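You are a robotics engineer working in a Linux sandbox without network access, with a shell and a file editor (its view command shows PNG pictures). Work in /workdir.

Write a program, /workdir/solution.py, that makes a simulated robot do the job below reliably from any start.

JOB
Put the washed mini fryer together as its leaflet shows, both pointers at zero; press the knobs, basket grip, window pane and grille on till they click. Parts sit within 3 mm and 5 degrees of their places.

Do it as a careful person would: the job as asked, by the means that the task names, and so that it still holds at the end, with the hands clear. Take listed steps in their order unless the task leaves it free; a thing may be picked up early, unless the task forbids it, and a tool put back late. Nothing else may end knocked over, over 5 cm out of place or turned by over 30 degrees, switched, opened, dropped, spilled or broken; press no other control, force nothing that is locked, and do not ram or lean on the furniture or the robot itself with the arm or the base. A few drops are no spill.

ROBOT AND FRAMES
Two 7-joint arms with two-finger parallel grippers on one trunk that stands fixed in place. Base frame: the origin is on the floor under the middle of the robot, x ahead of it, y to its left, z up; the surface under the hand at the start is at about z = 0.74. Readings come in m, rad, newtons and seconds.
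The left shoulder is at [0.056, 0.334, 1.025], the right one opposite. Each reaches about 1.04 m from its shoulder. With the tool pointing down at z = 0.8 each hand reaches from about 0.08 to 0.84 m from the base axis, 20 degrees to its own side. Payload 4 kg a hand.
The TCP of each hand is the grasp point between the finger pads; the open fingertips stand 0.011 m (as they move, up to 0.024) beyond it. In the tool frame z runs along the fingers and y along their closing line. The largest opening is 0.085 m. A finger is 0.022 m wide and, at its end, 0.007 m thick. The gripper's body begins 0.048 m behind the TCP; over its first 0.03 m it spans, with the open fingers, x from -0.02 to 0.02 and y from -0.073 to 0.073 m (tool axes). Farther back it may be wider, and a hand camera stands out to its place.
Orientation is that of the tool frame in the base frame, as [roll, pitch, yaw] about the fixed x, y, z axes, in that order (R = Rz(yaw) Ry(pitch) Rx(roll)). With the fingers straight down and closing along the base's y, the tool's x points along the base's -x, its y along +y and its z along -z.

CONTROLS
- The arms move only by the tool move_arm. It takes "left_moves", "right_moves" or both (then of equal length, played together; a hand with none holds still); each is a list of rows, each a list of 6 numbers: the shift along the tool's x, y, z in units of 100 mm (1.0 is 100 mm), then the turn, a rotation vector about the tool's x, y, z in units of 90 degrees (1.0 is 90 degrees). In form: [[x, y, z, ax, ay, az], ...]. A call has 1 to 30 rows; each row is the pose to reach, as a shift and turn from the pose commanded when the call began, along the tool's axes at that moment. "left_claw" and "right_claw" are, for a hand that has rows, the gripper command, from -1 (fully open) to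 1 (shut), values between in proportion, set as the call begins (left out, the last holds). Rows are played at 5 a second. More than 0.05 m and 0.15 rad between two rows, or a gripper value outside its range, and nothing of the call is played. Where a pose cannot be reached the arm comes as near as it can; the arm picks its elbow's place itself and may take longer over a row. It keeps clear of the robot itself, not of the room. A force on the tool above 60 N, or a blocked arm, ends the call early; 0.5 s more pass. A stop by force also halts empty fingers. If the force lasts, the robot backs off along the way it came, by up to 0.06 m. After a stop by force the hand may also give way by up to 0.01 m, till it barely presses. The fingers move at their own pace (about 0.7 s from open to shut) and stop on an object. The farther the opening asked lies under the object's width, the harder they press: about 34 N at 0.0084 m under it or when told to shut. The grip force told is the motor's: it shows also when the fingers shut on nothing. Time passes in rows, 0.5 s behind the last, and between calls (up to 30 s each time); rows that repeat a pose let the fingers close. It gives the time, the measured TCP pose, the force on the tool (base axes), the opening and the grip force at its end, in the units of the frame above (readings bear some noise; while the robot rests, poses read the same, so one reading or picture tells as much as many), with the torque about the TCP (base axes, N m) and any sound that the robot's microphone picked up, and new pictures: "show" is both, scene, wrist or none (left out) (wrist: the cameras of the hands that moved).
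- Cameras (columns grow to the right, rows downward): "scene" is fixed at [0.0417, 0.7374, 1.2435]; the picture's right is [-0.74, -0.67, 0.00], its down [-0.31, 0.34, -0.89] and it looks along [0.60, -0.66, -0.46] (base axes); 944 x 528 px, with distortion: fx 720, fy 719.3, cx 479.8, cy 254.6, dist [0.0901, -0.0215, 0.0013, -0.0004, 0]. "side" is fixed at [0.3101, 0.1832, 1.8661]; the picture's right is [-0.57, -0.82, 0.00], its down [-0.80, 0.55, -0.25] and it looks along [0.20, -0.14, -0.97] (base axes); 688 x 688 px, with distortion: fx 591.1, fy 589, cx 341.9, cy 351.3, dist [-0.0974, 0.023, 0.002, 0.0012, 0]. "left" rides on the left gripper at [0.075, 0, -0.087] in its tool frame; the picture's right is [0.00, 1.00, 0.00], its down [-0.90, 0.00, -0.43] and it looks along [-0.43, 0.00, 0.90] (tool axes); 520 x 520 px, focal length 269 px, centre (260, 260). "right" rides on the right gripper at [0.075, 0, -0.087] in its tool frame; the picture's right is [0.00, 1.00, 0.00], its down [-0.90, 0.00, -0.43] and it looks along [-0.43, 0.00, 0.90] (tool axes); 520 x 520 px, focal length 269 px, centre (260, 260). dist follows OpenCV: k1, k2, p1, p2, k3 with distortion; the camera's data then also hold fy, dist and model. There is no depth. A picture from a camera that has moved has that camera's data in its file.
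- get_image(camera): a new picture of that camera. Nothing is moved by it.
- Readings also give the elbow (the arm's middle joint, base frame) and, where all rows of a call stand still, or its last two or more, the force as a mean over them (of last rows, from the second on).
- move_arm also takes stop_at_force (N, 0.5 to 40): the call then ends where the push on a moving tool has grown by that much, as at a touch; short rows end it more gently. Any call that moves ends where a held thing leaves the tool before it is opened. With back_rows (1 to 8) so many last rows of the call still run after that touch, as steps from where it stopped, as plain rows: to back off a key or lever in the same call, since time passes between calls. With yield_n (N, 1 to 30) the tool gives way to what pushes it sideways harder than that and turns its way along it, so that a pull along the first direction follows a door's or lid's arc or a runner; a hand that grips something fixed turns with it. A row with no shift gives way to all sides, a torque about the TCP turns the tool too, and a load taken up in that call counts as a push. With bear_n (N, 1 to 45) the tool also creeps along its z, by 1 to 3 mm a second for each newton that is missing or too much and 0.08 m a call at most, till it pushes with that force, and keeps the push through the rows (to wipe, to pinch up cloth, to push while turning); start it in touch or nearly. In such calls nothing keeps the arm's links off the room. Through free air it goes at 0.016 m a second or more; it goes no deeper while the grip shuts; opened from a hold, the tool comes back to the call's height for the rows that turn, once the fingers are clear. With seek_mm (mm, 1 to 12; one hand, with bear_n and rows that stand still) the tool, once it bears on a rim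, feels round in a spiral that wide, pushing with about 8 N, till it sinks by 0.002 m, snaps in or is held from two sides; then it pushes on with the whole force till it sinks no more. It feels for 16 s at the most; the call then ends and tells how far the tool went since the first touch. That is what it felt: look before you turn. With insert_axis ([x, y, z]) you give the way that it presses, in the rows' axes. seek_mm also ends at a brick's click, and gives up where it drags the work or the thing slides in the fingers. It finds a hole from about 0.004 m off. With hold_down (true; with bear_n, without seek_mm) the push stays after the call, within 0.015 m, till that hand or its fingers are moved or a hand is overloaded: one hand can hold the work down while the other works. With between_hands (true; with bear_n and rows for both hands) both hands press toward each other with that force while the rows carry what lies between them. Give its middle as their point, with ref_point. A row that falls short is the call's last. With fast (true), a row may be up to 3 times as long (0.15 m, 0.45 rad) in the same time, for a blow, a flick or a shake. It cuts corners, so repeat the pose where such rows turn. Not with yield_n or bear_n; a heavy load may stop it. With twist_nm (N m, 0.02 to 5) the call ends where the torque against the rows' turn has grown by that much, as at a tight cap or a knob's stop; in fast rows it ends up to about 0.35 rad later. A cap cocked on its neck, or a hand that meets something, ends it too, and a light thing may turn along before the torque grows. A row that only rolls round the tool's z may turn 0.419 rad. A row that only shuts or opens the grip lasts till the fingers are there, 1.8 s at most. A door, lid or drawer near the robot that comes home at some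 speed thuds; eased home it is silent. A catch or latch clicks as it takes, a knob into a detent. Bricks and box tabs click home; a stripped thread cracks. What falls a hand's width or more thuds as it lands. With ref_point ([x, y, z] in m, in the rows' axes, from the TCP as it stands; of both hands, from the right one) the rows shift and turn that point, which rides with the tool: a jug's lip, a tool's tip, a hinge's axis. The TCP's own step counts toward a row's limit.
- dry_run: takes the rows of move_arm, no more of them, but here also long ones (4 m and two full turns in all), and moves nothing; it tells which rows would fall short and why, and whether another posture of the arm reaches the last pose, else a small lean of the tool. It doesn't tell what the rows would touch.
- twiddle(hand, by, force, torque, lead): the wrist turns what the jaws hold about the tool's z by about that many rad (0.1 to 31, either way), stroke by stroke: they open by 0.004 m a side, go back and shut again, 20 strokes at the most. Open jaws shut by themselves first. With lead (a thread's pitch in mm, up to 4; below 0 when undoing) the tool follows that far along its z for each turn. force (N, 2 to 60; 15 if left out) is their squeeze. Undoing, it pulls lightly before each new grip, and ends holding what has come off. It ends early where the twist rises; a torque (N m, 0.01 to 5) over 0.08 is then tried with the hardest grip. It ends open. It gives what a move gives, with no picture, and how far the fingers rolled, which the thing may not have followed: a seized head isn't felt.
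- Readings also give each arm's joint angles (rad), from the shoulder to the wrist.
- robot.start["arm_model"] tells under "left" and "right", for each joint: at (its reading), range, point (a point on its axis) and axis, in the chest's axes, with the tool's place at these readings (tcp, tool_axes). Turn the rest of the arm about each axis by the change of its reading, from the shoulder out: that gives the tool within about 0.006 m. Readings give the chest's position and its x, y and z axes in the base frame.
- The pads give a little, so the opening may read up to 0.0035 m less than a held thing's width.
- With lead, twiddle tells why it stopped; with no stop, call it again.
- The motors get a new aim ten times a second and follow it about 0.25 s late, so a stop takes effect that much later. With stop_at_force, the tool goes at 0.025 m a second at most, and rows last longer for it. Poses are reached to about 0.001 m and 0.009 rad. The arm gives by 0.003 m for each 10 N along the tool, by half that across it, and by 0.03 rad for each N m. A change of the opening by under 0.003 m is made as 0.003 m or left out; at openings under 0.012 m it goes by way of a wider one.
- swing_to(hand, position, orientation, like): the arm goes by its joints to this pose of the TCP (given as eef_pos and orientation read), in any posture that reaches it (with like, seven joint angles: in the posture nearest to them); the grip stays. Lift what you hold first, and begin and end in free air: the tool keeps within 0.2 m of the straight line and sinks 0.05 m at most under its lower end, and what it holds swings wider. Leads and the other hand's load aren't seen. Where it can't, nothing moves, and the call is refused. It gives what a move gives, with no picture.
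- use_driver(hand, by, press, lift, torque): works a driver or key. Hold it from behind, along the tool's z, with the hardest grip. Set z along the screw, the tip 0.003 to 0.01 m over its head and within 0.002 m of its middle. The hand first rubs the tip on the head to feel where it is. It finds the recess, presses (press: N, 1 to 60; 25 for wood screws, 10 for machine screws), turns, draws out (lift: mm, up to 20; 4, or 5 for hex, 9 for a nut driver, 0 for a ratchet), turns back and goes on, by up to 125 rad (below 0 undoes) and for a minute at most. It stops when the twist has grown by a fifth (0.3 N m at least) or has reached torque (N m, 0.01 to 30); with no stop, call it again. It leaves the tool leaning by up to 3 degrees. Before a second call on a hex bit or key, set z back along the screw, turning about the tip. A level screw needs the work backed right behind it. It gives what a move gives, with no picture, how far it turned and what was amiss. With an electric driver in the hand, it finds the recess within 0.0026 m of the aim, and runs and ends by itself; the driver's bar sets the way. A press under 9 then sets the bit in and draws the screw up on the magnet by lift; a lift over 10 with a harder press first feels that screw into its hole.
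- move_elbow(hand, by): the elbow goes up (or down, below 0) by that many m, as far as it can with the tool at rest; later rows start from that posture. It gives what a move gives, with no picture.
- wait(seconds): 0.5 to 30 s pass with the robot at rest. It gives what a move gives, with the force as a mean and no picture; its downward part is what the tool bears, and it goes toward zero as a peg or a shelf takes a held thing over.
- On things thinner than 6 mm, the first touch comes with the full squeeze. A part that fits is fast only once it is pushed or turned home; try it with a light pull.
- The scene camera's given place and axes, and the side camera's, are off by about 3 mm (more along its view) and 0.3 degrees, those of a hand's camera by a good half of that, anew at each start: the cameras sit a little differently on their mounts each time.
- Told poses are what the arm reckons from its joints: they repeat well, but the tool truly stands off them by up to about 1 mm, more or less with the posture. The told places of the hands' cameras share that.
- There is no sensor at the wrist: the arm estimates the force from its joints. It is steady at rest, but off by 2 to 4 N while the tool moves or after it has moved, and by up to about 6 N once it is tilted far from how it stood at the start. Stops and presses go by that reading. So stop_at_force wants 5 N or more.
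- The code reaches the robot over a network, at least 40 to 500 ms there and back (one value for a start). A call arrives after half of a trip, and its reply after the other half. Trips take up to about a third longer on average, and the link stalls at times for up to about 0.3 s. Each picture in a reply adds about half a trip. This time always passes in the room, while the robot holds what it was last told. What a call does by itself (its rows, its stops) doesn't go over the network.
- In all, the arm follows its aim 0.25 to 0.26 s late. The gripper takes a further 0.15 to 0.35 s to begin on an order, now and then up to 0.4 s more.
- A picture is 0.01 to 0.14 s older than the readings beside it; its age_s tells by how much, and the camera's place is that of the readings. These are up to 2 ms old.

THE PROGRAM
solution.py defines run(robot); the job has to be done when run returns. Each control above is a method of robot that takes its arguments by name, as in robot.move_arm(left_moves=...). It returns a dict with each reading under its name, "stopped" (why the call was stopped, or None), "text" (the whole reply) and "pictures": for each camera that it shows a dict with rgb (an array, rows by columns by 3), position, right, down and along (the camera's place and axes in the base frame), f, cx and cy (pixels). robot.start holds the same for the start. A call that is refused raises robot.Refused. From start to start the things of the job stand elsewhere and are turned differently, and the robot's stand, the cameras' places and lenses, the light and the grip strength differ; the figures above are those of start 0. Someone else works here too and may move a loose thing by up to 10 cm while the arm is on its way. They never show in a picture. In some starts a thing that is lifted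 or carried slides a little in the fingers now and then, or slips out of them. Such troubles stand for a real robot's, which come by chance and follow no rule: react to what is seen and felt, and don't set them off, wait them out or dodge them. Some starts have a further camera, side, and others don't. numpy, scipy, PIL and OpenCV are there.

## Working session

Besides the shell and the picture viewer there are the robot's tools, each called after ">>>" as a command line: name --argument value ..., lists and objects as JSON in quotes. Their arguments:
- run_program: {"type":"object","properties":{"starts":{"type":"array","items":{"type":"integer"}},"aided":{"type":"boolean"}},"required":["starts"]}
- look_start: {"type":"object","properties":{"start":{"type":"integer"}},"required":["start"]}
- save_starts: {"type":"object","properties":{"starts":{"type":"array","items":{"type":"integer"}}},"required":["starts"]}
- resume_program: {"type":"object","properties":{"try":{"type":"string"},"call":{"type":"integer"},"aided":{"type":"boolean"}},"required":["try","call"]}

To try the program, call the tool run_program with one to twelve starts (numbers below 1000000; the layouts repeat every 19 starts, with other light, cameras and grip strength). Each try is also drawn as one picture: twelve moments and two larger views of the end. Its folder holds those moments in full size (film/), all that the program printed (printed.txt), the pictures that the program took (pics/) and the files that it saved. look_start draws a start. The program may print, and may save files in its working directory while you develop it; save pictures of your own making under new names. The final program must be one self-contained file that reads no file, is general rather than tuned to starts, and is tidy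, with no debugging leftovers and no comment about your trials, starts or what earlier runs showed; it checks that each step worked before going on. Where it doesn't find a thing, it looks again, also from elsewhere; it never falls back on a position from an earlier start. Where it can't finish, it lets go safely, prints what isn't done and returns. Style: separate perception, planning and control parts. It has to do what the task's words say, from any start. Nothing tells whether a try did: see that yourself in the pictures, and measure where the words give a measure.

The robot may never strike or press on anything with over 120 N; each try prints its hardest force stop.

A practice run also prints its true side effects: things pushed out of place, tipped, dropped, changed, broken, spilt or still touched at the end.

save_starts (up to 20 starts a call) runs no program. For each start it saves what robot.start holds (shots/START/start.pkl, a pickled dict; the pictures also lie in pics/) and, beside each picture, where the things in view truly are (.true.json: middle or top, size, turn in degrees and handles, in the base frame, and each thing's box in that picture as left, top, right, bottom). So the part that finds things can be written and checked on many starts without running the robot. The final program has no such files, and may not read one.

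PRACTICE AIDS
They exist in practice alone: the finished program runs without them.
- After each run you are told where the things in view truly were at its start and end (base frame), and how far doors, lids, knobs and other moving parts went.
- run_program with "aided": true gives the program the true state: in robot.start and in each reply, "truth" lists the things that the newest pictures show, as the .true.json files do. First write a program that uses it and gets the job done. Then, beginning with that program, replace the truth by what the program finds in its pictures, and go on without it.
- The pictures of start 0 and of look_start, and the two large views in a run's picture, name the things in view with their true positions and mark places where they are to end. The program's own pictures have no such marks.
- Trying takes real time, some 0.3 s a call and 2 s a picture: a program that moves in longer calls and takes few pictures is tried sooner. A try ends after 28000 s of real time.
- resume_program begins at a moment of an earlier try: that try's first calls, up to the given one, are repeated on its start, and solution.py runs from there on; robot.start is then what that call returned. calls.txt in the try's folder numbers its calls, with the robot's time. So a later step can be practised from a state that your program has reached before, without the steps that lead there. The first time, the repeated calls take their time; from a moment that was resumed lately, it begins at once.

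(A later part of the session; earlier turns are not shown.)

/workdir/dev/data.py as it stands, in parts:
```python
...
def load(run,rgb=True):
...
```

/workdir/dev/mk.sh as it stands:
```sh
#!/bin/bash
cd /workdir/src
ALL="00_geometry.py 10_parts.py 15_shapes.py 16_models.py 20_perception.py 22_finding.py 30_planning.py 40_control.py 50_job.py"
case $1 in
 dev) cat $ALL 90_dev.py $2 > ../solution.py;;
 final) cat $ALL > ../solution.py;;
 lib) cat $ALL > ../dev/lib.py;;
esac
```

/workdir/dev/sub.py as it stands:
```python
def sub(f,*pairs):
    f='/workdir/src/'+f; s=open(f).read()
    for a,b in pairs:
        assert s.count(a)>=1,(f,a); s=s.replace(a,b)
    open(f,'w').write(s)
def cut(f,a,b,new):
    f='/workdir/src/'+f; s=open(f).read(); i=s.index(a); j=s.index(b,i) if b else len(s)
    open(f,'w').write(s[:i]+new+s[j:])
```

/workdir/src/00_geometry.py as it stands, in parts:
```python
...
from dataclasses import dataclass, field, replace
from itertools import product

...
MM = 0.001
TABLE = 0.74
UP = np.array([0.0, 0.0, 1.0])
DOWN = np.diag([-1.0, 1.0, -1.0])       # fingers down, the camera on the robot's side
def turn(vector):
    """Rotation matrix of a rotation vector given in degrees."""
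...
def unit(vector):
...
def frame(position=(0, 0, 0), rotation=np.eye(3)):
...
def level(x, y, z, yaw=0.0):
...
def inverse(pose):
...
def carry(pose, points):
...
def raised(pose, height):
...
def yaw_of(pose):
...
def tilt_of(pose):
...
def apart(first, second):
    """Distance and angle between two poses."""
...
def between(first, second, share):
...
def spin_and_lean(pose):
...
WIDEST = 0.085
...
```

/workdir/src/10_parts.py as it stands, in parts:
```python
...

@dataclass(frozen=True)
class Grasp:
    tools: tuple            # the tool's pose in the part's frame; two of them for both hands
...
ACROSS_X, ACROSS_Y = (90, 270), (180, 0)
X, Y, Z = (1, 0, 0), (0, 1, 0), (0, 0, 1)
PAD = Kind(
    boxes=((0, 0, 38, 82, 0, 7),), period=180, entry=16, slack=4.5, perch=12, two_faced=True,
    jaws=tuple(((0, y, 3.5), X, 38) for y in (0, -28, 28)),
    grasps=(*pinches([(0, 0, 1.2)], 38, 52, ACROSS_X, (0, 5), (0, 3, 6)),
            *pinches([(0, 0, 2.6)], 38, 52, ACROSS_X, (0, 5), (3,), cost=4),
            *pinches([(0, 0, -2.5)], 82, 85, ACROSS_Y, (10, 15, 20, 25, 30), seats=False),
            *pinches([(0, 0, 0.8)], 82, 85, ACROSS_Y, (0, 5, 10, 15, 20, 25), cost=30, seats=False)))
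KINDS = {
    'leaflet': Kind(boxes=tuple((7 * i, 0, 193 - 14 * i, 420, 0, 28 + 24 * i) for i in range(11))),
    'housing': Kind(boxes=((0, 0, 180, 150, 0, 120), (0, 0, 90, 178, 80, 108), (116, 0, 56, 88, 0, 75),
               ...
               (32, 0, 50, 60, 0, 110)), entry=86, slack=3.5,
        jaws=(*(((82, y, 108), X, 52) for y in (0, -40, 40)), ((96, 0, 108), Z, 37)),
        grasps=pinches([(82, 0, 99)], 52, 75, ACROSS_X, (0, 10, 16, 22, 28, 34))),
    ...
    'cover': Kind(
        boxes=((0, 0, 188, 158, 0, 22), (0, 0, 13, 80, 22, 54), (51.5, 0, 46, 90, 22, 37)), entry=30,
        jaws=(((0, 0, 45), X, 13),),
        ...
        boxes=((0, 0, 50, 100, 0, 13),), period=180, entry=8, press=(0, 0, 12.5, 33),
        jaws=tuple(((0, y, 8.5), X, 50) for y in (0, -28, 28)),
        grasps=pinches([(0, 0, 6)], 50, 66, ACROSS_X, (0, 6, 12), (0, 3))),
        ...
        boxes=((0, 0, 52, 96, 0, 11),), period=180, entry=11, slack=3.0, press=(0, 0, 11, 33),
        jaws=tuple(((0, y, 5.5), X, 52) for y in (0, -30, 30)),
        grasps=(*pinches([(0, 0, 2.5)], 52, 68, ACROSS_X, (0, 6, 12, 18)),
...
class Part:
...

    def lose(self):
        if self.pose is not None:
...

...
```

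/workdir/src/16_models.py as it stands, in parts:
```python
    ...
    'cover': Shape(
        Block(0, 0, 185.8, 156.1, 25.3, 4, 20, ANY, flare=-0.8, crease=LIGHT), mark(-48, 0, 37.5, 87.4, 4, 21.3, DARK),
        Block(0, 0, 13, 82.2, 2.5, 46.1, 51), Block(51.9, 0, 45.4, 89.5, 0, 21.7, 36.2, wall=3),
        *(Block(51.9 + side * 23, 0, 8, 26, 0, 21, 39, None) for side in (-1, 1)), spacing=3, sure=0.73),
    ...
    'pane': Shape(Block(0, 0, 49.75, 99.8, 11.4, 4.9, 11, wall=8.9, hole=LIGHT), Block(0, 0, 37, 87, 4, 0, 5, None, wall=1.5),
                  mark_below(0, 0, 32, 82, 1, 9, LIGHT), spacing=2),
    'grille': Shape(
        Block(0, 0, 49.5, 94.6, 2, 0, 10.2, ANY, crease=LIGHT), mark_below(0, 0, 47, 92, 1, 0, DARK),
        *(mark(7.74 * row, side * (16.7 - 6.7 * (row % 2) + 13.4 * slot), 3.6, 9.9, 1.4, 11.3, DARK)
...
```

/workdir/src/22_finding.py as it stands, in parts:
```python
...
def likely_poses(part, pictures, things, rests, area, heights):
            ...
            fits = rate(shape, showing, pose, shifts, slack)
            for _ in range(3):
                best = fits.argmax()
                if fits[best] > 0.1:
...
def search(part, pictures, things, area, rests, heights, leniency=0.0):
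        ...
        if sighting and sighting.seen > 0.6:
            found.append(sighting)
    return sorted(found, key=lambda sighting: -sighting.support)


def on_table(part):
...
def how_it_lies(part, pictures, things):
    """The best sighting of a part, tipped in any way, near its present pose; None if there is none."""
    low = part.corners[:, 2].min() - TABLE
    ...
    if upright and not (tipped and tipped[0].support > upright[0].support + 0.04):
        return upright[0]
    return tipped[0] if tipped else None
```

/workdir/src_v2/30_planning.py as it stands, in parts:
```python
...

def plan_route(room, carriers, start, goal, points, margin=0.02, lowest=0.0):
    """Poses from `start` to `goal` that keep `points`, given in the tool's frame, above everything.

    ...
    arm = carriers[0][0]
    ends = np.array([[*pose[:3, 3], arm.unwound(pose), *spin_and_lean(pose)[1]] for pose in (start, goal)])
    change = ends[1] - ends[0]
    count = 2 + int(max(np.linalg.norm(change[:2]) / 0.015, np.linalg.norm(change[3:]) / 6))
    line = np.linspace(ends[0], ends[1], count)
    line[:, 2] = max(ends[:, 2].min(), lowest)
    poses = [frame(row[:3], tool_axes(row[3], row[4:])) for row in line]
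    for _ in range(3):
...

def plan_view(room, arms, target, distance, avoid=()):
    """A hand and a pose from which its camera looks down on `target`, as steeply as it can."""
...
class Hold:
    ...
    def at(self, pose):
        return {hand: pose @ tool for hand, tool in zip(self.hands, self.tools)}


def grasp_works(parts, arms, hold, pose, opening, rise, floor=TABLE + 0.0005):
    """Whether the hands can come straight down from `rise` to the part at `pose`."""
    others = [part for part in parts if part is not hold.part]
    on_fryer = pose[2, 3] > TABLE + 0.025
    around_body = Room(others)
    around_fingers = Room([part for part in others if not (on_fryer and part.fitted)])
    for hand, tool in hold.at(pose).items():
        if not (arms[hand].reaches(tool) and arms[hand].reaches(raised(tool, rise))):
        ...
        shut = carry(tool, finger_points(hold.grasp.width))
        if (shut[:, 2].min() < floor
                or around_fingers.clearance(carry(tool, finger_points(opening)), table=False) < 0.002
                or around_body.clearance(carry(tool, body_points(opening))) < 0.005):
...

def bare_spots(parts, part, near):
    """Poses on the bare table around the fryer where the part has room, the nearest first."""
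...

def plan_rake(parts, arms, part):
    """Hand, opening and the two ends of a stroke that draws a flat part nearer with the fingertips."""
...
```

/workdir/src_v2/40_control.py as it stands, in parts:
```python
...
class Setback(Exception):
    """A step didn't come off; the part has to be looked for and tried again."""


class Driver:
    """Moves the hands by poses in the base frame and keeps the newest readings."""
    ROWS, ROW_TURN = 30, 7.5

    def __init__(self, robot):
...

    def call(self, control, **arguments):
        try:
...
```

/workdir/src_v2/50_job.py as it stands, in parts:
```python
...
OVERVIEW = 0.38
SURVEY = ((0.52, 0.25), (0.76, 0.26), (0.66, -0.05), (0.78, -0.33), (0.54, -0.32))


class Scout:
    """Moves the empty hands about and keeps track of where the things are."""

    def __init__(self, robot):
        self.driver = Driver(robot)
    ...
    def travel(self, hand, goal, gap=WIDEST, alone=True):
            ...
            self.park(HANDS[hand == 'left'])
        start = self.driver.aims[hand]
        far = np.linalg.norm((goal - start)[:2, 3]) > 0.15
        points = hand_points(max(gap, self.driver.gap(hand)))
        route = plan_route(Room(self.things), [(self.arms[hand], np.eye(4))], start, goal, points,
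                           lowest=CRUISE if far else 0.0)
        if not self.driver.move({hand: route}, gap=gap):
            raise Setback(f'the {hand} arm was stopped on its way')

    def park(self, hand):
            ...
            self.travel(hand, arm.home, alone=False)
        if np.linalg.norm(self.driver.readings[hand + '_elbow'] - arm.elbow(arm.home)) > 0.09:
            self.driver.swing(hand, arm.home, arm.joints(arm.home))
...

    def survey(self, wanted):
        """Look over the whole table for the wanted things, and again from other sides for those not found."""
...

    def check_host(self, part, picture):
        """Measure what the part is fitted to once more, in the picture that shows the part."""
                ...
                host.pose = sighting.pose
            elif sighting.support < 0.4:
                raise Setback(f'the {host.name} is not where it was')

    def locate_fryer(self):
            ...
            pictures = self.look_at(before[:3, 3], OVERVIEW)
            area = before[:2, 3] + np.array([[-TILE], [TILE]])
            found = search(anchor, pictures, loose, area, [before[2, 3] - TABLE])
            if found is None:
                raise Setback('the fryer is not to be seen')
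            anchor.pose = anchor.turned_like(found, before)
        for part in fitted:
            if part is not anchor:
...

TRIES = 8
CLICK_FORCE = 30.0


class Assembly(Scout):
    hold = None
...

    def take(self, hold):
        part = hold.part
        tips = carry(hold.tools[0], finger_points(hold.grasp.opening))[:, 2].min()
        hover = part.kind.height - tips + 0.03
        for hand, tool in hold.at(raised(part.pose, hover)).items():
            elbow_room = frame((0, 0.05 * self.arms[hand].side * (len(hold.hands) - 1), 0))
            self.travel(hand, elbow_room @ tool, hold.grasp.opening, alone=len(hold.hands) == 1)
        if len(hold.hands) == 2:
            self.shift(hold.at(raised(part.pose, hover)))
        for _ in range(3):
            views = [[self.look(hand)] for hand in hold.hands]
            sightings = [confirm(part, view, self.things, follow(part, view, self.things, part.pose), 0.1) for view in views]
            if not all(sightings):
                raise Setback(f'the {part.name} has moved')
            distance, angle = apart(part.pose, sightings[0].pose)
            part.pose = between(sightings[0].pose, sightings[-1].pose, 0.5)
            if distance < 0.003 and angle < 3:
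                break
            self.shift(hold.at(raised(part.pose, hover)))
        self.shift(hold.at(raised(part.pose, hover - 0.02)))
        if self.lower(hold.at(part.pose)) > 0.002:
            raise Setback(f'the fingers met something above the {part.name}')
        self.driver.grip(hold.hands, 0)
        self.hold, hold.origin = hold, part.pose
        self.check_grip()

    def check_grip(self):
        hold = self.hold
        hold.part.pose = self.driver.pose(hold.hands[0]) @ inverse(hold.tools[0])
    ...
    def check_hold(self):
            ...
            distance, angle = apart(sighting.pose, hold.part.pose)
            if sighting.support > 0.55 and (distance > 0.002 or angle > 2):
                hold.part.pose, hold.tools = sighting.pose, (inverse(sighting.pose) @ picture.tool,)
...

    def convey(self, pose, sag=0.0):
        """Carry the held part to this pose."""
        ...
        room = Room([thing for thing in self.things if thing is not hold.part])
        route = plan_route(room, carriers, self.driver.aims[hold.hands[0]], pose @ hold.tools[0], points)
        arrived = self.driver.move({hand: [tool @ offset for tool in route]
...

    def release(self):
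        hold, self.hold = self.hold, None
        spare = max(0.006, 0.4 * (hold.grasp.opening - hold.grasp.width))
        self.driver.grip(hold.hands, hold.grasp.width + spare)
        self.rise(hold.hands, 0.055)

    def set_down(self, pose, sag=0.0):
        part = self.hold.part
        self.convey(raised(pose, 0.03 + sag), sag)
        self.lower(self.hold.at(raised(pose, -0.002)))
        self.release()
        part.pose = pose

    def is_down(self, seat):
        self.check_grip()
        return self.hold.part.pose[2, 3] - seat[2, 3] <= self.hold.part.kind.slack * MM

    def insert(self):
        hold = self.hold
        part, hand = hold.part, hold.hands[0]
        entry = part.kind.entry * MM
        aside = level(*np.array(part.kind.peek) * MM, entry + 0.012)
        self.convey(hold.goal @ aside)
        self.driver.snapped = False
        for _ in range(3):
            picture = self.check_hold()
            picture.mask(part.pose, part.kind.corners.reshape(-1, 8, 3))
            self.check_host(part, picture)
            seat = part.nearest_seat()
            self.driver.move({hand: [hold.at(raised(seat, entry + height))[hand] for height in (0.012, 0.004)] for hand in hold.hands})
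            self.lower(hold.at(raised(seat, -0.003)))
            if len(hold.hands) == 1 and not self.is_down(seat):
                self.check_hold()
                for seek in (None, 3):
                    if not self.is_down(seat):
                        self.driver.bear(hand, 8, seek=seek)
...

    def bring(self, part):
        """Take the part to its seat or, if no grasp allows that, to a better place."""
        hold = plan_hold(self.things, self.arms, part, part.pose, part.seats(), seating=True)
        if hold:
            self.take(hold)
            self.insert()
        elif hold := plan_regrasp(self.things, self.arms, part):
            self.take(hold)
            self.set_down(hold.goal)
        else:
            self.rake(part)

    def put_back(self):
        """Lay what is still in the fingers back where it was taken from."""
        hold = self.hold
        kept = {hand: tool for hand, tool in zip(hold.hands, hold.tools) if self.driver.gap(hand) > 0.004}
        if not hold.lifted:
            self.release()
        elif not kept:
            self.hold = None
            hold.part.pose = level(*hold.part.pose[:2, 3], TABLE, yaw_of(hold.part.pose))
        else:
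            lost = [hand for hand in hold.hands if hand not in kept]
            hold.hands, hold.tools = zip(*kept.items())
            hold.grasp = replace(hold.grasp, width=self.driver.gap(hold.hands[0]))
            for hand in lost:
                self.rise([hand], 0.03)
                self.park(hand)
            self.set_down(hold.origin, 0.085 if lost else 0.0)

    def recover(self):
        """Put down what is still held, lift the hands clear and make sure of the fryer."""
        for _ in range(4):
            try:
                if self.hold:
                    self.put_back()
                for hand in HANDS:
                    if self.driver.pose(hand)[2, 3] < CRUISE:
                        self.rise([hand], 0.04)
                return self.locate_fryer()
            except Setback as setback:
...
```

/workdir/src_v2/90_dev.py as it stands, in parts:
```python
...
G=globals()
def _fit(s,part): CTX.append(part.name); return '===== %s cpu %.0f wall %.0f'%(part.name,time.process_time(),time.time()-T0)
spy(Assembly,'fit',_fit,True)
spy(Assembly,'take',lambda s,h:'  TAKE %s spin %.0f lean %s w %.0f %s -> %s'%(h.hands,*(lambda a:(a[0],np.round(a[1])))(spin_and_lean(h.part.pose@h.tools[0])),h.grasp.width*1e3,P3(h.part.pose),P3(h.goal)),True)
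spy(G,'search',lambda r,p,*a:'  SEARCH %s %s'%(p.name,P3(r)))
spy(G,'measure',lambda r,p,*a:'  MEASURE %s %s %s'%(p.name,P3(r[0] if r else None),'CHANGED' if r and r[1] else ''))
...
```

```bash
cd /workdir; grep -h GAUGE runs/016_*/log.txt | awk '{print $2}' | sort -n | head -12 | tr '\n' ' '; cat > dev/ed2.py <<'E'
from sub import *
sub('00_geometry.py',("from itertools import product","from itertools import islice, product"))
sub('16_models.py',("mark_below(0, 0, 32, 82, 1, 9, LIGHT)","mark_below(0, 0, 31.7, 81.4, 1, 10.5, LIGHT)"),
("crease=LIGHT), mark_below(0, 0, 47, 92, 1, 0, DARK),","crease=LIGHT),\n        mark_below(0, 0, 51.4, 95.2, 3, 0, LIGHT), mark_below(0, 0, 48, 92.1, 1, 0, DARK),"))
sub('22_finding.py',("""            found.append(sighting)
""","""            found.append(sighting)
            if len(rests) == 1 and sighting.support > SHAPES[part.kind_name].sure + 0.14:
                break
"""))
sub('10_parts.py',("""    def lose(self):""","""    def settle(self):
        \"\"\"Take it to stand flat on the table if it very nearly does.\"\"\"
        if tilt_of(self.pose) < 2 and self.pose[2, 3] < TABLE + 0.0025:
            self.pose = level(*self.pose[:2, 3], TABLE, yaw_of(self.pose))

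    def lose(self):"""))
sub('30_planning.py',
("def plan_route(room, carriers, start, goal, points, margin=0.02, lowest=0.0):","def plan_route(room, carriers, start, goal, points, via=(), margin=0.02, lowest=0.0):"),
("""    ends = np.array([[*pose[:3, 3], arm.unwound(pose), *spin_and_lean(pose)[1]] for pose in (start, goal)])
    change = ends[1] - ends[0]
    count = 2 + int(max(np.linalg.norm(change[:2]) / 0.015, np.linalg.norm(change[3:]) / 6))
    line = np.linspace(ends[0], ends[1], count)
    line[:, 2] = max(ends[:, 2].min(), lowest)
""","""    stations = np.array([[*pose[:3, 3], arm.unwound(pose), *spin_and_lean(pose)[1]] for pose in (start, *via, goal)])
    ends, line = stations[[0, -1]], stations[:1]
    for first, second in zip(stations, stations[1:]):
        steps = 1 + int(max(np.linalg.norm((second - first)[:2]) / 0.015, np.linalg.norm((second - first)[3:]) / 6))
        line = np.vstack([line, np.linspace(first, second, steps + 1)[1:]])
    count = len(line)
    line[:, 2] = max(ends[:, 2].min(), lowest)
"""),
("def plan_view(",'''def plan_approach(part, goal):
    """Poses by which a part from the table comes to a goal over the fryer from the side, not across the pan."""
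    aside = 0.12 + np.ptp(carry(goal, part.kind.corners)[:, 1]) / 2
    offset = part.pose[1, 3] - goal[1, 3]
    return [frame((0, np.sign(offset) * aside, 0)) @ goal] if abs(offset) > aside and not part.on_fryer else []


def plan_view('''),
("""        return {hand: pose @ tool for hand, tool in zip(self.hands, self.tools)}
""","""        return {hand: pose @ tool for hand, tool in zip(self.hands, self.tools)}

    def above(self, height):
        \"\"\"The hands' poses over the part, on the steepest way along which the fingers slide onto it.\"\"\"
        across = (self.part.pose @ self.tools[0])[:3, 1]
        return self.at(frame(unit(UP - across * across[2]) * height) @ self.part.pose)
"""),
("""    on_fryer = pose[2, 3] > TABLE + 0.025
    around_body = Room(others)
    around_fingers = Room([part for part in others if not (on_fryer and part.fitted)])
""","""    at_seat = np.linalg.norm((pose - hold.part.seat)[:3, 3]) < 0.01
    around_body = Room(others)
    around_fingers = Room([part for part in others if not (at_seat and part.fitted)])
"""),
("        if (shut[:, 2].min() < floor\n                or around_fingers.clearance(carry(tool, finger_points(opening)), table=False) < 0.002",
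 "        if (shut[:, 2].min() < floor\n                or around_fingers.clearance(carry(tool, finger_points(opening)), table=False) < 0.001"))
cut('30_planning.py',"def bare_spots","def plan_rake",'''def bare_spots(parts, part, outline):
    """Poses on the bare table around the fryer where this outline has room, the nearest to the part first."""
    room = Room([other for other in parts if other is not part])
    spots = [level(x, y, TABLE) for x in np.arange(0.34, 0.75, 0.04) for y in np.arange(-0.38, 0.35, 0.04)]
    spots.sort(key=lambda spot: np.linalg.norm((spot[:2, 3] - part.middle[:2])) + abs(spot[0, 3] - 0.52))
    margins = np.array([room.clearance(carry(spot, outline * (1, 1, 0) + UP * 0.003), table=False) for spot in spots])
    return [spot for spot, margin in zip(spots, margins) if margin >= min(0.045, margins.max() - 0.01) > 0]


def plan_regrasp(parts, arms, part):
    """A hold that takes the part to a bare spot from where it can be taken to its seat, or None."""
    yaws = np.arange(0, 360, part.kind.period)
    for spot in bare_spots(parts, part, part.kind.underside)[:20]:
        if plan_hold(parts, arms, part, spot, part.seats(), seating=True):
            hold = plan_hold(parts, arms, part, part.pose, [spot @ level(0, 0, 0, yaw) for yaw in yaws], seating=False)
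            if hold:
                return hold
    return None


def free_grasps(part):
    """Grasps for a part that lies anyhow: along any of its pinching lines that is fairly level, rolled about it."""
    lowest = part.corners[:, 2].min()
    floor = (lowest if lowest > TABLE + 0.006 else TABLE) + 0.0012
    for (place, direction, width), side, roll in product(part.kind.jaws, (1, -1), range(-50, 51, 10)):
        across, gap = side * part.pose[:3, :3] @ direction, width * MM
        if abs(across[2]) < 0.7:
            along = turn(across * roll) @ unit(across * across[2] - UP)
            tool = frame(carry(part.pose, np.array(place) * MM) + along * (0.006 - finger_reach(gap)),
                         np.column_stack([np.cross(across, along), across, along]))
            lift = max(floor - carry(tool, finger_points(gap))[:, 2].min(), 0)
            tool = raised(tool, lift)
            if lift < 0.013 and part.distances(carry(tool, body_points(gap))).min() > 0.003:
                cost = 0.2 * abs(roll) + 20 * abs(across[2])
                yield Grasp((inverse(part.pose) @ tool,), gap, min(gap + 0.018, WIDEST), cost, False)


def plan_righting(parts, arms, part):
    """A hold that lays the part on a bare spot as nearly upright as the wrist allows, or None."""
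    leans = np.array([(roll, slant) for roll in range(-60, 61, 5) for slant in range(-50, 51, 5) if np.hypot(roll, slant) <= 60])
    attitudes = np.array([DOWN @ turn((slant, roll, 0)) for roll, slant in leans])
    options = []
    for grasp, hand in product(free_grasps(part), HANDS):
        hold = Hold(part, (hand,), grasp, grasp.tools, None)
        if grasp_works(parts, arms, hold, part.pose, grasp.opening, 0.04):
            held = inverse(grasp.tools[0])
            upright = attitudes[:, 2] @ held[:3, 2]
            tilts = np.degrees(np.arccos(np.clip(abs(upright) if part.kind.two_faced else upright, -1, 1)))
            bottoms, hand_bottoms = ((attitudes[:, 2] @ points.T).min(axis=1) for points in (
                carry(held, part.kind.corners), np.vstack([finger_points(grasp.opening), body_points(grasp.opening) + UP * 0.006])))
            drops = np.maximum(bottoms - hand_bottoms + 0.001, 0)
            costs = tilts + grasp.cost + 0.25 * np.hypot(*leans.T) + 2000 * drops - 30 * arms[hand].side * part.middle[1]
            options += [(costs[i], hold, attitudes[i] @ held[:3, :3], drops[i]) for i in np.argsort(costs)[:30:5] if drops[i] < 0.012]
    reach = np.linalg.norm(part.kind.corners - part.kind.middle, axis=1).max() * (0.75 if part.kind.height > 0.05 else 1.5)
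    spots = bare_spots(parts, part, grid((1, 1), (1, 1), (0, 1)) / MM * reach * 0.75)
    room = Room([other for other in parts if other is not part])
    for _, hold, rotation, drop in sorted(options, key=lambda option: option[0])[:60]:
        arm, start = arms[hold.hands[0]], part.pose @ hold.tools[0]
        lying = raised(part.kind.resting(Rotation.from_matrix(rotation).as_rotvec(degrees=True)), drop)
        for spot in spots[:24:3]:
            goals = [spot @ level(0, 0, 0, yaw) @ lying for yaw in range(0, 360, 30)]
            for hold.goal in sorted(goals, key=lambda goal: abs(arm.unwound(goal @ hold.tools[0]) - arm.unwound(start))):
                if (grasp_works(parts, arms, hold, hold.goal, hold.grasp.opening, 0.04)
                        and room.clearance(carry(hold.goal, part.kind.corners), table=False) > 0.01
                        and passable(arm, start, hold.goal @ hold.tools[0])):
                    return hold
    return None


def passable(arm, start, goal):
    """Whether the wrist can turn from one pose to the other on the way that a route takes."""
    route = plan_route(Room([]), [(arm, np.eye(4))], raised(start, 0.04), raised(goal, 0.04), np.zeros((1, 3)))
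    return all(arm.reaches(tool) for tool in route[::2])


def roomiest(parts, part, pose):
    """The pose on the table near this one at which the part has the most room."""
    room = Room([other for other in parts if other is not part])
    poses = [frame(shift) @ pose for shift in grid((40, 20), (40, 20), (0, 1))]
    return max(poses, key=lambda other: min(room.clearance(carry(other, part.kind.underside + UP * 0.005), table=False), 0.05)
               - 0.05 * apart(other, pose)[0])


''')
cut('50_job.py',"SURVEY = ","\n\n\nclass Scout","SURVEY = ((0.52, 0.25), (0.76, 0.26), (0.66, -0.05), (0.78, -0.33), (0.54, -0.32), (0.42, -0.05))")
sub('50_job.py',("""        route = plan_route(Room(self.things), [(self.arms[hand], np.eye(4))], start, goal, points,
                           lowest=CRUISE if far else 0.0)
        if not self.driver.move({hand: route}, gap=gap):
            raise Setback(f'the {hand} arm was stopped on its way')
""","""        route = plan_route(Room(self.things), [(arm, np.eye(4))], start, goal, points, lowest=CRUISE if far else 0.0)
        # The elbow swings out as the hand spins; beside the wall it is brought back up now and then.
        spin = abs(arm.unwound(goal) - arm.unwound(start)) if arm.elbow(goal)[1] < SIDE_WALL + 0.25 else 0
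        for leg in np.array_split(route, 1 + int(spin / 50)):
            if not self.driver.move({hand: leg}, gap=gap):
                raise Setback(f'the {hand} arm was stopped on its way')
            if self.driver.elbow(hand)[1] < min(SIDE_WALL + 0.13, arm.elbow(leg[-1])[1] - 0.03):
                self.driver.call('move_elbow', hand=hand, by=0.05)
"""),
("        start = self.driver.aims[hand]\n        far","        arm, start = self.arms[hand], self.driver.aims[hand]\n        far"),
("self.driver.readings[hand + '_elbow']","self.driver.elbow(hand)"))
sub('40_control.py',("    def call(self",'''    def elbow(self, hand):
        return np.array(self.readings[hand + '_elbow'])

    def call(self'''),
('''tried again."""
''','''tried again."""
    weight = 1          # how many tries it uses up


class NotFound(Setback):
    weight = 5
'''))
cut('50_job.py',"    def survey","    def check_host",'''    def look_twice(self, target, distance):
        first = self.look_at(target, distance)
        return first + self.look_at(target, distance * 1.05, first)

    def survey(self):
        """Look over the whole table for the things, and again from other sides for those not found."""
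        earlier = {spot: [] for spot in SURVEY}
        for _ in range(2):
            missing = [thing for kind in SHAPES for thing in self.things if thing.kind_name == kind and thing.pose is None]
            if missing:
                earlier = {spot: self.look_at((*spot, TABLE), OVERVIEW, earlier[spot]) for spot in SURVEY}
                for thing in missing:
                    sightings = search(thing, sum(earlier.values(), []), self.things, BENCH, [thing.kind.resting()], on_table(thing))
                    thing.pose = sightings[0].pose if sightings else None

    def inspect(self, part):
        """Measure a part from close by; whether it was where it was thought to be."""
        target, distance = close_up(part)
        pictures, found = [], None
        for zoom in (1.0, 1.2):
            pictures += self.look_at(target, zoom * distance, pictures)
            found = pictures and measure(part, pictures, self.things)
            if found:
                part.pose, changed = found
                if not changed:
                    break
        if found and part.on_fryer:
            self.check_host(part, pictures[-1])
        return bool(found)

    def guesses_nearby(self, part):
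        if part.last is not None:
            pictures = self.look_twice((*part.last[:2], TABLE + 0.03), OVERVIEW)
            yield from guess_poses(part, pictures, self.things, around(part.last, TILE))

    def guesses_anywhere(self, part):
        pictures = [picture for spot in SURVEY for picture in self.look_twice((*spot, TABLE), OVERVIEW)]
        yield from search(part, pictures, self.things, BENCH, rests_of(part.kind, 90), on_table(part), 0.2)

    def find(self, part):
        """Look farther and farther afield for a lost part and check the likely places from close by."""
        checked, sightings = [], []

        def is_new(guess):
            return all(np.linalg.norm(carry(guess.pose, part.kind.middle) - place) > 0.025 for place in checked)

        for guesses in (self.guesses_nearby, self.guesses_anywhere):
            for guess in islice(filter(is_new, guesses(part)), 5):
                part.pose = guess.pose
                checked.append(part.middle)
                sightings += how_it_lies(part, self.look_twice(*close_up(part)), self.things)
                if sightings and sightings[-1].support > SHAPES[part.kind_name].sure + 0.05:
                    return sightings[-1].pose
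        return max(sightings, key=lambda sighting: sighting.support).pose if sightings else None

    def locate(self, part):
        if part.pose is None or not self.inspect(part):
            part.lose()
            part.pose = self.find(part)
        if part.pose is None:
            raise NotFound(f'the {part.name} is not to be seen')
        part.settle()

''')
sub('22_finding.py',('''"""The best sighting of a part, tipped in any way, near its present pose; None if there is none."""''','''"""A list with the best sighting of a part, tipped in any way, near its present pose, or with none."""'''),
("        return upright[0]\n    return tipped[0] if tipped else None","        return upright[:1]\n    return tipped[:1]"))
sub('30_planning.py',("def plan_view(",'''def close_up(part):
    """The point to look at and the distance for a close picture of the part."""
    size = np.ptp(part.kind.corners, axis=0)
    return part.middle + UP * 0.3 * size[2], max(0.19, 1.35 * size[:2].max())


def plan_view('''))
sub('50_job.py',("""            area = before[:2, 3] + np.array([[-TILE], [TILE]])
            found = search(anchor, pictures, loose, area, [before[2, 3] - TABLE])
            if found is None:
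                raise Setback('the fryer is not to be seen')
            anchor.pose = anchor.turned_like(found, before)
""","""            found = search(anchor, pictures, loose, around(before[:3, 3], TILE), [anchor.kind.resting()], [before[2, 3] - TABLE])
            if not found:
                raise Setback('the fryer is not to be seen')
            anchor.pose = anchor.turned_like(found[0].pose, before)
"""),("TRIES = 8\n","TRIES = 16\n"),
("CLICK_FORCE = 30.0\n","CLICK_FORCE = 30.0\n# Where the pan is tried in turn if it catches on the housing's rim:\nNUDGES = ((0, 0), (0, -2.5), (0, 2.5), (2.5, 0), (-2.5, 0), (2, -2), (-2, 2), (2, 2), (-2, -2))\n"))
cut('50_job.py',"    def take(self","    def check_grip",'''    def take(self, hold):
        part = hold.part
        tips = carry(part.pose @ hold.tools[0], finger_points(hold.grasp.opening))[:, 2].min()
        hover = part.corners[:, 2].max() - tips + 0.03
        for hand, tool in hold.above(hover).items():
            elbow_room = frame((0, 0.05 * self.arms[hand].side * (len(hold.hands) - 1), 0))
            self.travel(hand, elbow_room @ tool, hold.grasp.opening, alone=len(hold.hands) == 1)
        if len(hold.hands) == 2:
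            self.shift(hold.above(hover))
        for _ in range(3):
            views = [[self.look(hand)] for hand in hold.hands]
            sightings = [confirm(part, view, self.things, follow(part, view, self.things, part.pose), 0.1 + 0.1 * part.upset)
                         for view in views]
            if not all(sightings):
                raise Setback(f'the {part.name} has moved')
            distance, angle = apart(part.pose, sightings[0].pose)
            part.pose = between(sightings[0].pose, sightings[-1].pose, 0.5)
            if distance < 0.003 and angle < 3:
                break
            self.shift(hold.above(hover))
        self.shift(hold.above(hover - 0.02))
        if self.lower(hold.above(0)) > (0.002 if hold.grasp.seats else 0.003):
            raise Setback(f'the fingers met something above the {part.name}')
        self.driver.grip(hold.hands, 0)
        self.hold, hold.origin = hold, part.pose
        self.check_grip()

''')
sub('50_job.py',
("""            if sighting.support > 0.55 and (distance""","""            if sighting.support < 0.4:
                raise Setback(f'the {hold.part.name} sits askew in the fingers')
            if sighting.support > 0.55 and (distance"""),
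("    def convey(self, pose, sag=0.0):","    def convey(self, pose, via=(), sag=0.0):"),
("pose @ hold.tools[0], points)","pose @ hold.tools[0], points,\n                           [station @ hold.tools[0] for station in via])"),
("        self.convey(hold.goal @ aside)\n","        self.convey(hold.goal @ aside, plan_approach(part, hold.goal @ aside))\n"),
("        for _ in range(3):\n            picture = self.check_hold()","        for nudge in NUDGES if len(hold.hands) == 2 else NUDGES[:1] * 3:\n            picture = self.check_hold()"),
("            seat = part.nearest_seat()\n","            seat = frame(np.append(nudge, 0) * MM) @ part.nearest_seat()\n"))
cut('50_job.py',"    def release","    def is_down",'''    def release(self):
        hold, self.hold = self.hold, None
        spare = max(0.006, 0.4 * (hold.grasp.opening - hold.grasp.width))
        self.driver.grip(hold.hands, hold.grasp.width + spare)
        if hold.part.upset:
            self.driver.move({hand: [self.driver.aims[hand] @ frame((0, 0, -0.06))] for hand in hold.hands})
        self.rise(hold.hands, 0.055)

    def set_down(self, pose):
        hold = self.hold
        part = hold.part
        if part.kind.sag and len(hold.hands) == 1:
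            pose = self.lay_down(roomiest(self.things, part, pose))
        else:
            self.convey(raised(pose, 0.03))
            self.lower(hold.at(raised(pose, -0.002)))
        self.check_grip()
        self.release()
        part.pose = pose
        if part.upset:
            part.lose()

    def lay_down(self, pose):
        """Set down a part that hangs from one hand: onto its far edge, then drawing the near one down and back."""
        hold = self.hold
        sag = hold.part.kind.sag * MM
        back = unit(((pose @ hold.tools[0])[:3, 3] - carry(pose, hold.part.kind.middle)) * (1, 1, 0))
        pose = frame(-0.02 * back) @ pose
        self.convey(raised(pose, 0.03 + sag), sag=sag)
        height = self.lower(hold.at(pose))
        pose = frame(0.9 * height * back) @ pose
        self.driver.move({hand: [tool] for hand, tool in hold.at(raised(pose, 0.003)).items()}, step=0.008)
        return pose

''')
cut('50_job.py',"    def bring",None,'''    def bring(self, part):
        """Take the part to its seat or, if no grasp allows that, to a better place."""
        plan = self.things, self.arms, part
        part.clicked = False
        if not part.upset and (hold := plan_hold(*plan, part.pose, part.seats(), seating=True)):
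            self.take(hold)
            self.insert()
        elif hold := plan_regrasp(*plan) or plan_righting(*plan):
            self.take(hold)
            self.set_down(hold.goal)
        else:
            self.rake(part)

    def put_back(self):
        """Lay what is still in the fingers back where it was taken from."""
        hold = self.hold
        kept = {hand: tool for hand, tool in zip(hold.hands, hold.tools) if self.driver.gap(hand) > 0.002}
        if not hold.lifted:
            self.release()
        elif not kept:
            self.hold = None
        else:
            lost = [hand for hand in hold.hands if hand not in kept]
            hold.hands, hold.tools = zip(*kept.items())
            hold.grasp = replace(hold.grasp, width=self.driver.gap(hold.hands[0]))
            for hand in lost:
                self.rise([hand], 0.03)
                self.park(hand)
            self.set_down(hold.origin)

    def recover(self, part):
        """Put down what is still held, lift the hands clear and make sure of the fryer."""
        for _ in range(4):
            try:
                if self.hold:
                    self.put_back()
                if not part.fitted:
                    part.lose()
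                for hand in HANDS:
                    if self.driver.pose(hand)[2, 3] < CRUISE:
                        self.rise([hand], 0.04)
                if self.parts[0].pose is not None:
                    self.locate_fryer()
                return
            except Setback as setback:
                print(setback)

    def get_ready(self, housing):
        self.prepare()
        self.survey()
        self.locate(housing)
        for part in self.parts:
            if part.pose is None:
                part.pose = self.find(part)
        return True

    def is_seated(self, part):
        distance, angle = apart(part.nearest_seat(), part.pose)
        return distance < 0.015 if part.clicked else distance < 0.003 and angle < 4

    def fit(self, part):
        """Take the next step with a part; whether it is now fitted."""
        self.locate(part)
        if not self.is_seated(part):
            self.bring(part)
        elif part.kind.press and not part.clicked:
            self.press(part)
        else:
            part.pose, part.fitted = part.turned_like(part.pose, part.seat), True
        return part.fitted

    def trim(self, grip):
        """Slide the basket back by its grip if the later steps have shifted it; whether it was in its place."""
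        self.locate_fryer()
        if not self.inspect(grip):
            raise NotFound(f'the {grip.name} is not to be seen')
        wanted = grip.host.seat @ frame(np.array(grip.place) * MM)
        error = (inverse(wanted) @ grip.pose)[0, 3]
        if abs(error) < 0.0018:
            return True
        grip.host.pose = grip.pose @ frame(-np.array(grip.place) * MM)
        hold = plan_hold(self.things, self.arms, grip, grip.pose, [grip.pose], seating=True)
        if hold is None:
            raise NotFound(f'there is no way to the {grip.name}')
        self.take(hold)
        self.shift(hold.at(frame(-error * wanted[:3, 0]) @ grip.pose))
        self.check_grip()
        self.release()
        return False

    def park_hands(self, _):
        for hand in HANDS:
            self.park(hand)
        return True

    def persist(self, step, part):
        """Repeat a step until it tells that it is done; whether it did."""
        tries = 0
        while tries < TRIES:
            try:
                if step(part):
                    return True
                tries += 1
            except Setback as setback:
                print(f'{setback}; trying again')
                tries += setback.weight
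                self.recover(part)
        return False

    def run(self):
        housing, *loose = self.parts
        grip = next(part for part in loose if part.kind_name == 'grip')
        done = (self.persist(self.get_ready, housing) and all(self.persist(self.fit, part) for part in loose)
                and self.persist(self.trim, grip))
        self.persist(self.park_hands, housing)
        undone = [f'fitting the {part.name}' for part in loose if not part.fitted] or ["checking the basket's place"]
        print('The fryer is put together.' if done else 'Not done: ' + ', '.join(undone))


def run(robot):
    Assembly(robot).run()
''')
sub('90_dev.py',
("def _fit(s,part): CTX.append(part.name); return '===== %s cpu %.0f wall %.0f'%(part.name,time.process_time(),time.time()-T0)\nspy(Assembly,'fit',_fit,True)",
 "def _fit(s,step,part): CTX.append(part.name); return '===== %s cpu %.0f wall %.0f'%(part.name,time.process_time(),time.time()-T0)\nspy(Assembly,'persist',_fit,True)"),
("spy(G,'search',lambda r,p,*a:'  SEARCH %s %s'%(p.name,P3(r)))",
 "spy(G,'search',lambda r,p,pics,T,area,rests,hs,*a:'  SEARCH %s r%d h%d cpu%.0f %s'%(p.name,len(rests),len(hs),time.process_time(),' '.join('%.2f%s'%(x.support,P3(x.pose)) for x in r[:3])))\nspy(Scout,'find',lambda r,s,p:'  NOTE found %s %s'%(p.name,P3(r)))\nspy(G,'plan_righting',lambda r,*a:'  NOTE righting %s cpu%.0f'%(r and (r.hands,P3(r.goal)),time.process_time()))"))
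E
cd dev; python3 ed2.py && bash mk.sh lib && python3 -m pyflakes lib.py; grep -n "host" lib.py | head -30
```

```text
0.18 0.22 0.23 0.25 0.25 0.26 0.26 0.29 0.35 0.37 0.40 0.45 265:    host: 'Part' = None     # the part that it is fitted to
266:    place: tuple = (0, 0, 0)    # its seat in the host's frame
278:        return self.host.pose @ frame(np.array(self.place) * MM)
763:    if part.kind_name == 'dark pad' and part.host.pose is not None:
764:        others.append((WELL_ENDS, part.host.pose))
1475:            self.check_host(part, pictures[-1])
1511:    def check_host(self, part, picture):
1513:        host = part.host
1514:        if share_in_view(host, picture, self.things) > GLIMPSE:
1515:            sighting = follow(host, [picture], self.things, host.pose, (1.5, 1.5, 0.3, 0.1, 0.1, 0.7))
1517:                host.pose = sighting.pose
1519:                raise Setback(f'the {host.name} is not where it was')
1689:            self.check_host(part, picture)
1816:        wanted = grip.host.seat @ frame(np.array(grip.place) * MM)
1820:        grip.host.pose = grip.pose @ frame(-np.array(grip.place) * MM)
python3.13: No module named pyflakes
```

```bash
cd /workdir; for f in runs/016_*/log.txt; do awk -v f=$f '/^=====/{p=$2" "$3} /GAUGE/{ if ($2<0.6) print f,p,$0}' $f; done | cut -c1-110; wc -l dev/lib.py
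```

```text
runs/016_start40/log.txt basket grip   GAUGE 0.40 d[-2.   1.1  0.8] a3.9 
runs/016_start40/log.txt basket grip   GAUGE 0.45 d[-0.6  1.9 -0.1] a0.8 
runs/016_start40/log.txt basket grip   GAUGE 0.35 d[-1.4  1.3  1.3] a3.5 
runs/016_start40/log.txt basket grip   GAUGE 0.26 d[-1.5 -0.1  3.1] a3.4 
runs/016_start40/log.txt basket grip   GAUGE 0.29 d[-2.3  0.6  3.1] a4.6 
runs/016_start40/log.txt basket grip   GAUGE 0.25 d[-2.2  0.5  3.9] a4.6 
runs/016_start40/log.txt basket grip   GAUGE 0.26 d[-2.1  0.9  3. ] a2.9 
runs/016_start40/log.txt basket grip   GAUGE 0.23 d[-1.5  0.6  2.5] a2.9 
runs/016_start40/log.txt basket grip   GAUGE 0.25 d[-2.2  1.   3.7] a4.2 
runs/016_start40/log.txt basket grip   GAUGE 0.22 d[-0.1  0.5  2.3] a0.5 
runs/016_start40/log.txt basket grip   GAUGE 0.18 d[-0.7  0.3  1. ] a1.7 
runs/016_start43/log.txt cover cpu   GAUGE 0.37 d[-0.5  0.1  0.2] a0.4 
1860 dev/lib.py
```

```bash
cd /workdir/dev; cat > ed3.py <<'E'
from sub import *
sub('50_job.py',("if sighting.support < 0.4:\n                raise Setback(f'the {hold.part.name} sits","if sighting.support < 0.3:\n                raise Setback(f'the {hold.part.name} sits"))
sub('10_parts.py',("boxes=((0, 0, 188, 158, 0, 22), (0, 0, 13, 80, 22, 54), (51.5, 0, 46, 90, 22, 37))","boxes=((0, 0, 188, 158, 0, 21), (0, 0, 13, 80, 21, 54), (51.5, 0, 46, 90, 21, 37))"))
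sub('30_planning.py',("floor = (lowest if lowest > TABLE + 0.006 else TABLE) + 0.0012","floor = lowest + 0.002 if lowest > TABLE + 0.006 else TABLE + 0.0012"))
E
python3 ed3.py; bash mk.sh lib; ls ../shots | head -3; cat > s5.py <<'E'
import sys,time,pickle; sys.path.insert(0,'/workdir/dev')
from lib import *
import lib
from data import load
start=pickle.load(open('/workdir/shots/0/start.pkl','rb')); arms={h:Arm(h,start) for h in HANDS}
S=load(sys.argv[1]); rng=np.random.default_rng(int(sys.argv[2]))
def state(name):
    s=[s for s in S if s['part']==name][0]; T=fryer_parts()+[Part('leaflet','leaflet')]
    for t in T: t.pose,t.fitted=s['poses'][t.name]
    return T,[t for t in T if t.name==name][0]
CASES={'timer knob':[(180,0,0),(95,0,0)],'basket grip':[(180,0,0),(90,0,0)],'window pane':[(180,0,0),(0,90,0)],'grille':[(180,0,0)],'grease filter pad':[(0,90,0)],
 'basket':[(90,0,0),(0,90,0),(0,168,0)],'heating unit':[(90,0,0),(0,90,0)],'oil pan':[(90,0,0),(20,0,0)],'cover':[(20,0,0)]}
for name,tilts in CASES.items():
  if len(sys.argv)>3 and sys.argv[3] not in name: continue
  for tilt in tilts:
    out=[];t0=time.time()
    for k in range(6):
        T,p=state(name); side=np.sign(p.pose[1,3]+0.05); room=Room([t for t in T if t is not p])
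        for _ in range(999):
            p.pose=level(rng.uniform(.42,.78),-0.05+side*rng.uniform(.1,.32),TABLE,rng.uniform(0,360))@p.kind.resting(tilt)
            if room.clearance(np.vstack([p.corners,carry(p.pose,p.kind.underside)])+UP*.002,table=False)>0.005: break
        h=plan_regrasp(T,arms,p); how='G'
        if not h: h=plan_righting(T,arms,p); how=''
        out.append('%s%.0f/%.0f'%(how,tilt_of(h.goal),1e3*(carry(h.goal,p.kind.corners)[:,2].min()-TABLE)) if h else 'NONE(%.2f,%.2f)'%tuple(p.middle[:2]))
    print(name,tilt,*out,'%.1fs each'%((time.time()-t0)/6),flush=True)
E
python3 s5.py 016_start44 1
```

```text
0
1
10
timer knob (180, 0, 0) 85/0 85/0 85/0 90/0 85/0 85/0 3.8s each
timer knob (95, 0, 0) 4/5 30/0 21/0 4/5 25/0 20/0 7.2s each
basket grip (180, 0, 0) 80/0 80/0 70/0 70/0 70/0 70/0 0.5s each
basket grip (90, 0, 0) 40/0 40/0 40/0 40/0 40/0 NONE(0.72,0.06) 0.7s each
window pane (180, 0, 0) 80/0 70/0 94/0 80/0 80/0 85/0 0.6s each
window pane (0, 90, 0) NONE(0.67,-0.18) NONE(0.57,-0.30) NONE(0.63,-0.33) NONE(0.55,-0.25) NONE(0.46,-0.19) NONE(0.53,-0.22) 1.1s each
grille (180, 0, 0) 100/0 80/0 80/0 80/0 86/0 80/0 0.7s each
grease filter pad (0, 90, 0) NONE(0.72,0.08) NONE(0.49,0.14) NONE(0.72,0.14) NONE(0.65,0.20) NONE(0.53,0.14) NONE(0.49,0.27) 3.1s each
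basket (90, 0, 0) 0/0 20/0 20/0 NONE(0.69,0.15) 0/0 0/0 0.5s each
basket (0, 90, 0) G0/0 G0/0 G0/0 G0/0 G0/0 10/0 0.2s each
basket (0, 168, 0) 108/0 58/0 58/0 58/0 108/0 88/0 0.4s each
heating unit (90, 0, 0) 20/0 G0/0 G0/0 0/0 G0/0 40/0 0.9s each
heating unit (0, 90, 0) NONE(0.50,-0.22) NONE(0.56,-0.23) NONE(0.45,-0.20) NONE(0.51,-0.24) NONE(0.48,-0.21) NONE(0.46,-0.23) 1.5s each
oil pan (90, 0, 0) NONE(0.43,0.11) NONE(0.61,0.13) NONE(0.49,0.17) NONE(0.75,0.24) NONE(0.71,0.20) NONE(0.43,0.09) 0.4s each
oil pan (20, 0, 0) G0/0 G0/0 G0/0 0/0 0/0 0/0 0.5s each
cover (20, 0, 0) G0/0 G0/0 G0/0 G0/0 G0/0 G0/0 0.2s each
```

```bash
cd /workdir/dev; cat > ed4.py <<'E'
from sub import *
sub('10_parts.py',
("X, Y, Z = (1, 0, 0), (0, 1, 0), (0, 0, 1)\n",""),
("@dataclass(frozen=True)\nclass Kind:",'''X, Y, Z = (1, 0, 0), (0, 1, 0), (0, 0, 1)


def flat_jaws(width, z, thickness):
    """The pinching lines of a flat part: across it, in the middle or near an end, and through its long edges."""
    return (*(((0, y, z), X, width) for y in (0, -30, 30)), *(((x, 0, z), Z, thickness) for x in (5 - width / 2, width / 2 - 5)))


@dataclass(frozen=True)
class Kind:'''),
("jaws=tuple(((0, y, 3.5), X, 38) for y in (0, -28, 28))","jaws=flat_jaws(38, 3.5, 7)"),
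("jaws=tuple(((0, y, 8.5), X, 50) for y in (0, -28, 28))","jaws=flat_jaws(50, 8, 10.5)"),
("jaws=tuple(((0, y, 5.5), X, 52) for y in (0, -30, 30))","jaws=flat_jaws(52, 5.5, 11)"),
("jaws=(*(((82, y, 108), X, 52) for y in (0, -40, 40)), ((96, 0, 108), Z, 37))","jaws=tuple(((82, y, 108), X, 52) for y in (0, -40, 40))"))
sub('30_planning.py',("for roll in range(-60, 61, 5) for slant in range(-50, 51, 5) if np.hypot(roll, slant) <= 60])","for roll in range(-80, 81, 5) for slant in range(-55, 56, 5)\n                      if np.hypot(roll / 80, slant / 55) <= 1])"),
("""            options += [(costs[i], hold, attitudes[i] @ held[:3, :3], drops[i]) for i in np.argsort(costs)[:30:5] if drops[i] < 0.012]
""","""            for most in (80, 70, 60, 45, 30):
                best = np.argmin(costs + 1000 * (np.hypot(*leans.T) > most))
                if drops[best] < 0.012:
                    options[id(grasp), hand, best] = costs[best], hold, attitudes[best] @ held[:3, :3], drops[best]
"""),("    options = []\n    for grasp, hand in product(free_grasps","    options = {}\n    for grasp, hand in product(free_grasps"),
("sorted(options, key=lambda option: option[0])[:60]","sorted(options.values(), key=lambda option: option[0])[:60]"))
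E
python3 ed4.py; bash mk.sh lib; for k in pane grille pad grip; do python3 s5.py 016_start44 2 $k; done
```

```text
window pane (180, 0, 0) 95/0 80/0 78/0 80/0 95/0 95/0 1.2s each
window pane (0, 90, 0) 35/0 35/0 35/0 35/0 35/0 35/0 1.3s each
grille (180, 0, 0) 95/0 80/0 69/0 79/0 80/0 95/0 0.7s each
grease filter pad (0, 90, 0) 35/0 35/0 35/0 145/0 35/0 35/0 4.0s each
basket grip (180, 0, 0) 60/0 60/0 80/0 70/0 60/0 60/0 0.6s each
basket grip (90, 0, 0) 35/1 40/0 40/0 35/1 35/1 35/1 0.5s each
```

```bash
cd /workdir/dev; cat > s6.py <<'E'
import sys; sys.argv=['','016_start44','2','zzz']
exec(open('s5.py').read())
for hand,side in (('right',-1),):
  arm=arms[hand]
  for x,y in ((.36,-.2),(.45,-.25),(.55,-.25),(.65,-.28),(.36,-.05)):
    print('spot',x,y)
    for roll in (-80,-70,-60,-50,50,60,70,80):
        row=''
        for spin in range(0,360,30):
            tool=frame((x,y,0.835 if abs(roll)>50 else 0.76),turn(UP*spin)@DOWN@turn((0,roll,0)))
            row+='#' if arm.reaches(tool) and arm.reaches(raised(tool,.04)) else '.'
        print('  ',roll,row,end='')
    print()
T,p=state('window pane'); p.pose=level(.6,-.27,TABLE,10)@p.kind.resting((180,0,0))
for g in free_grasps(p):
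    h=Hold(p,('right',),g,g.tools,None); tool=p.pose@g.tools[0]
    if g.cost>=7.9 and abs(g.tools[0][1,3])>0.012: print(np.round(g.tools[0][:3,3]*1e3),*[np.round(v) for v in spin_and_lean(tool)],'camz %.2f'%tool[2,0],grasp_works(T,arms,h,p.pose,g.opening,.04),arms['right'].reaches(tool),'body %.3f'%Room([t for t in T if t is not p]).clearance(carry(tool,body_points(g.opening))))
E
python3 s6.py
```

```text
spot 0.36 -0.2
   -80 ...###...###   -70 ...###..###.   -60 ...########.   -50 ...########.   50 ............   60 ............   70 ............   80 ............
spot 0.45 -0.25
   -80 ..###....##.   -70 ..###....##.   -60 ...###..###.   -50 ..#########.   50 ............   60 ............   70 ............   80 ............
spot 0.55 -0.25
   -80 ..##.....###   -70 ..###....###   -60 ..###....###   -50 ..###...####   50 ..###....##.   60 ...##....##.   70 ...#.....##.   80 ...#........
spot 0.65 -0.28
   -80 ####.....###   -70 ####.....###   -60 ####.....###   -50 ####.....###   50 ...##...##..   60 ...##...##..   70 ...##....#..   80 ...##....#..
spot 0.36 -0.05
   -80 ...###....##   -70 ...###....##   -60 ...####..###   -50 ...#########   50 ............   60 ....#......#   70 ............   80 ............
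[  0. -42. -10.] -80.0 [  9. -49.] camz -0.77 False True body -0.049
[  0. -40. -12.] -80.0 [  7. -39.] camz -0.64 False True body -0.054
[  0. -20. -12.] -80.0 [-7. 39.] camz 0.64 True True body 0.032
[  0. -18. -10.] -80.0 [-9. 49.] camz 0.77 False True body -0.003
[  0. -18. -10.] 100.0 [-9. 49.] camz -0.77 False True body -0.003
[  0. -20. -12.] 100.0 [-7. 39.] camz -0.64 True True body 0.022
[  0. -40. -12.] 100.0 [  7. -39.] camz 0.64 False True body -0.035
[  0. -42. -10.] 100.0 [  9. -49.] camz 0.77 False True body -0.040
[  0.  18. -10.] -80.0 [  9. -49.] camz -0.77 False True body -0.022
[  0.  20. -12.] -80.0 [  7. -39.] camz -0.64 False True body -0.016
[  0.  40. -12.] -80.0 [-7. 39.] camz 0.64 False True body -0.026
[  0.  42. -10.] -80.0 [-9. 49.] camz 0.77 False True body -0.062
[  0.  42. -10.] 100.0 [-9. 49.] camz -0.77 False True body -0.062
[  0.  40. -12.] 100.0 [-7. 39.] camz -0.64 False True body -0.026
[  0.  20. -12.] 100.0 [  7. -39.] camz 0.64 True True body 0.015
[  0.  18. -10.] 100.0 [  9. -49.] camz 0.77 False True body -0.011
```

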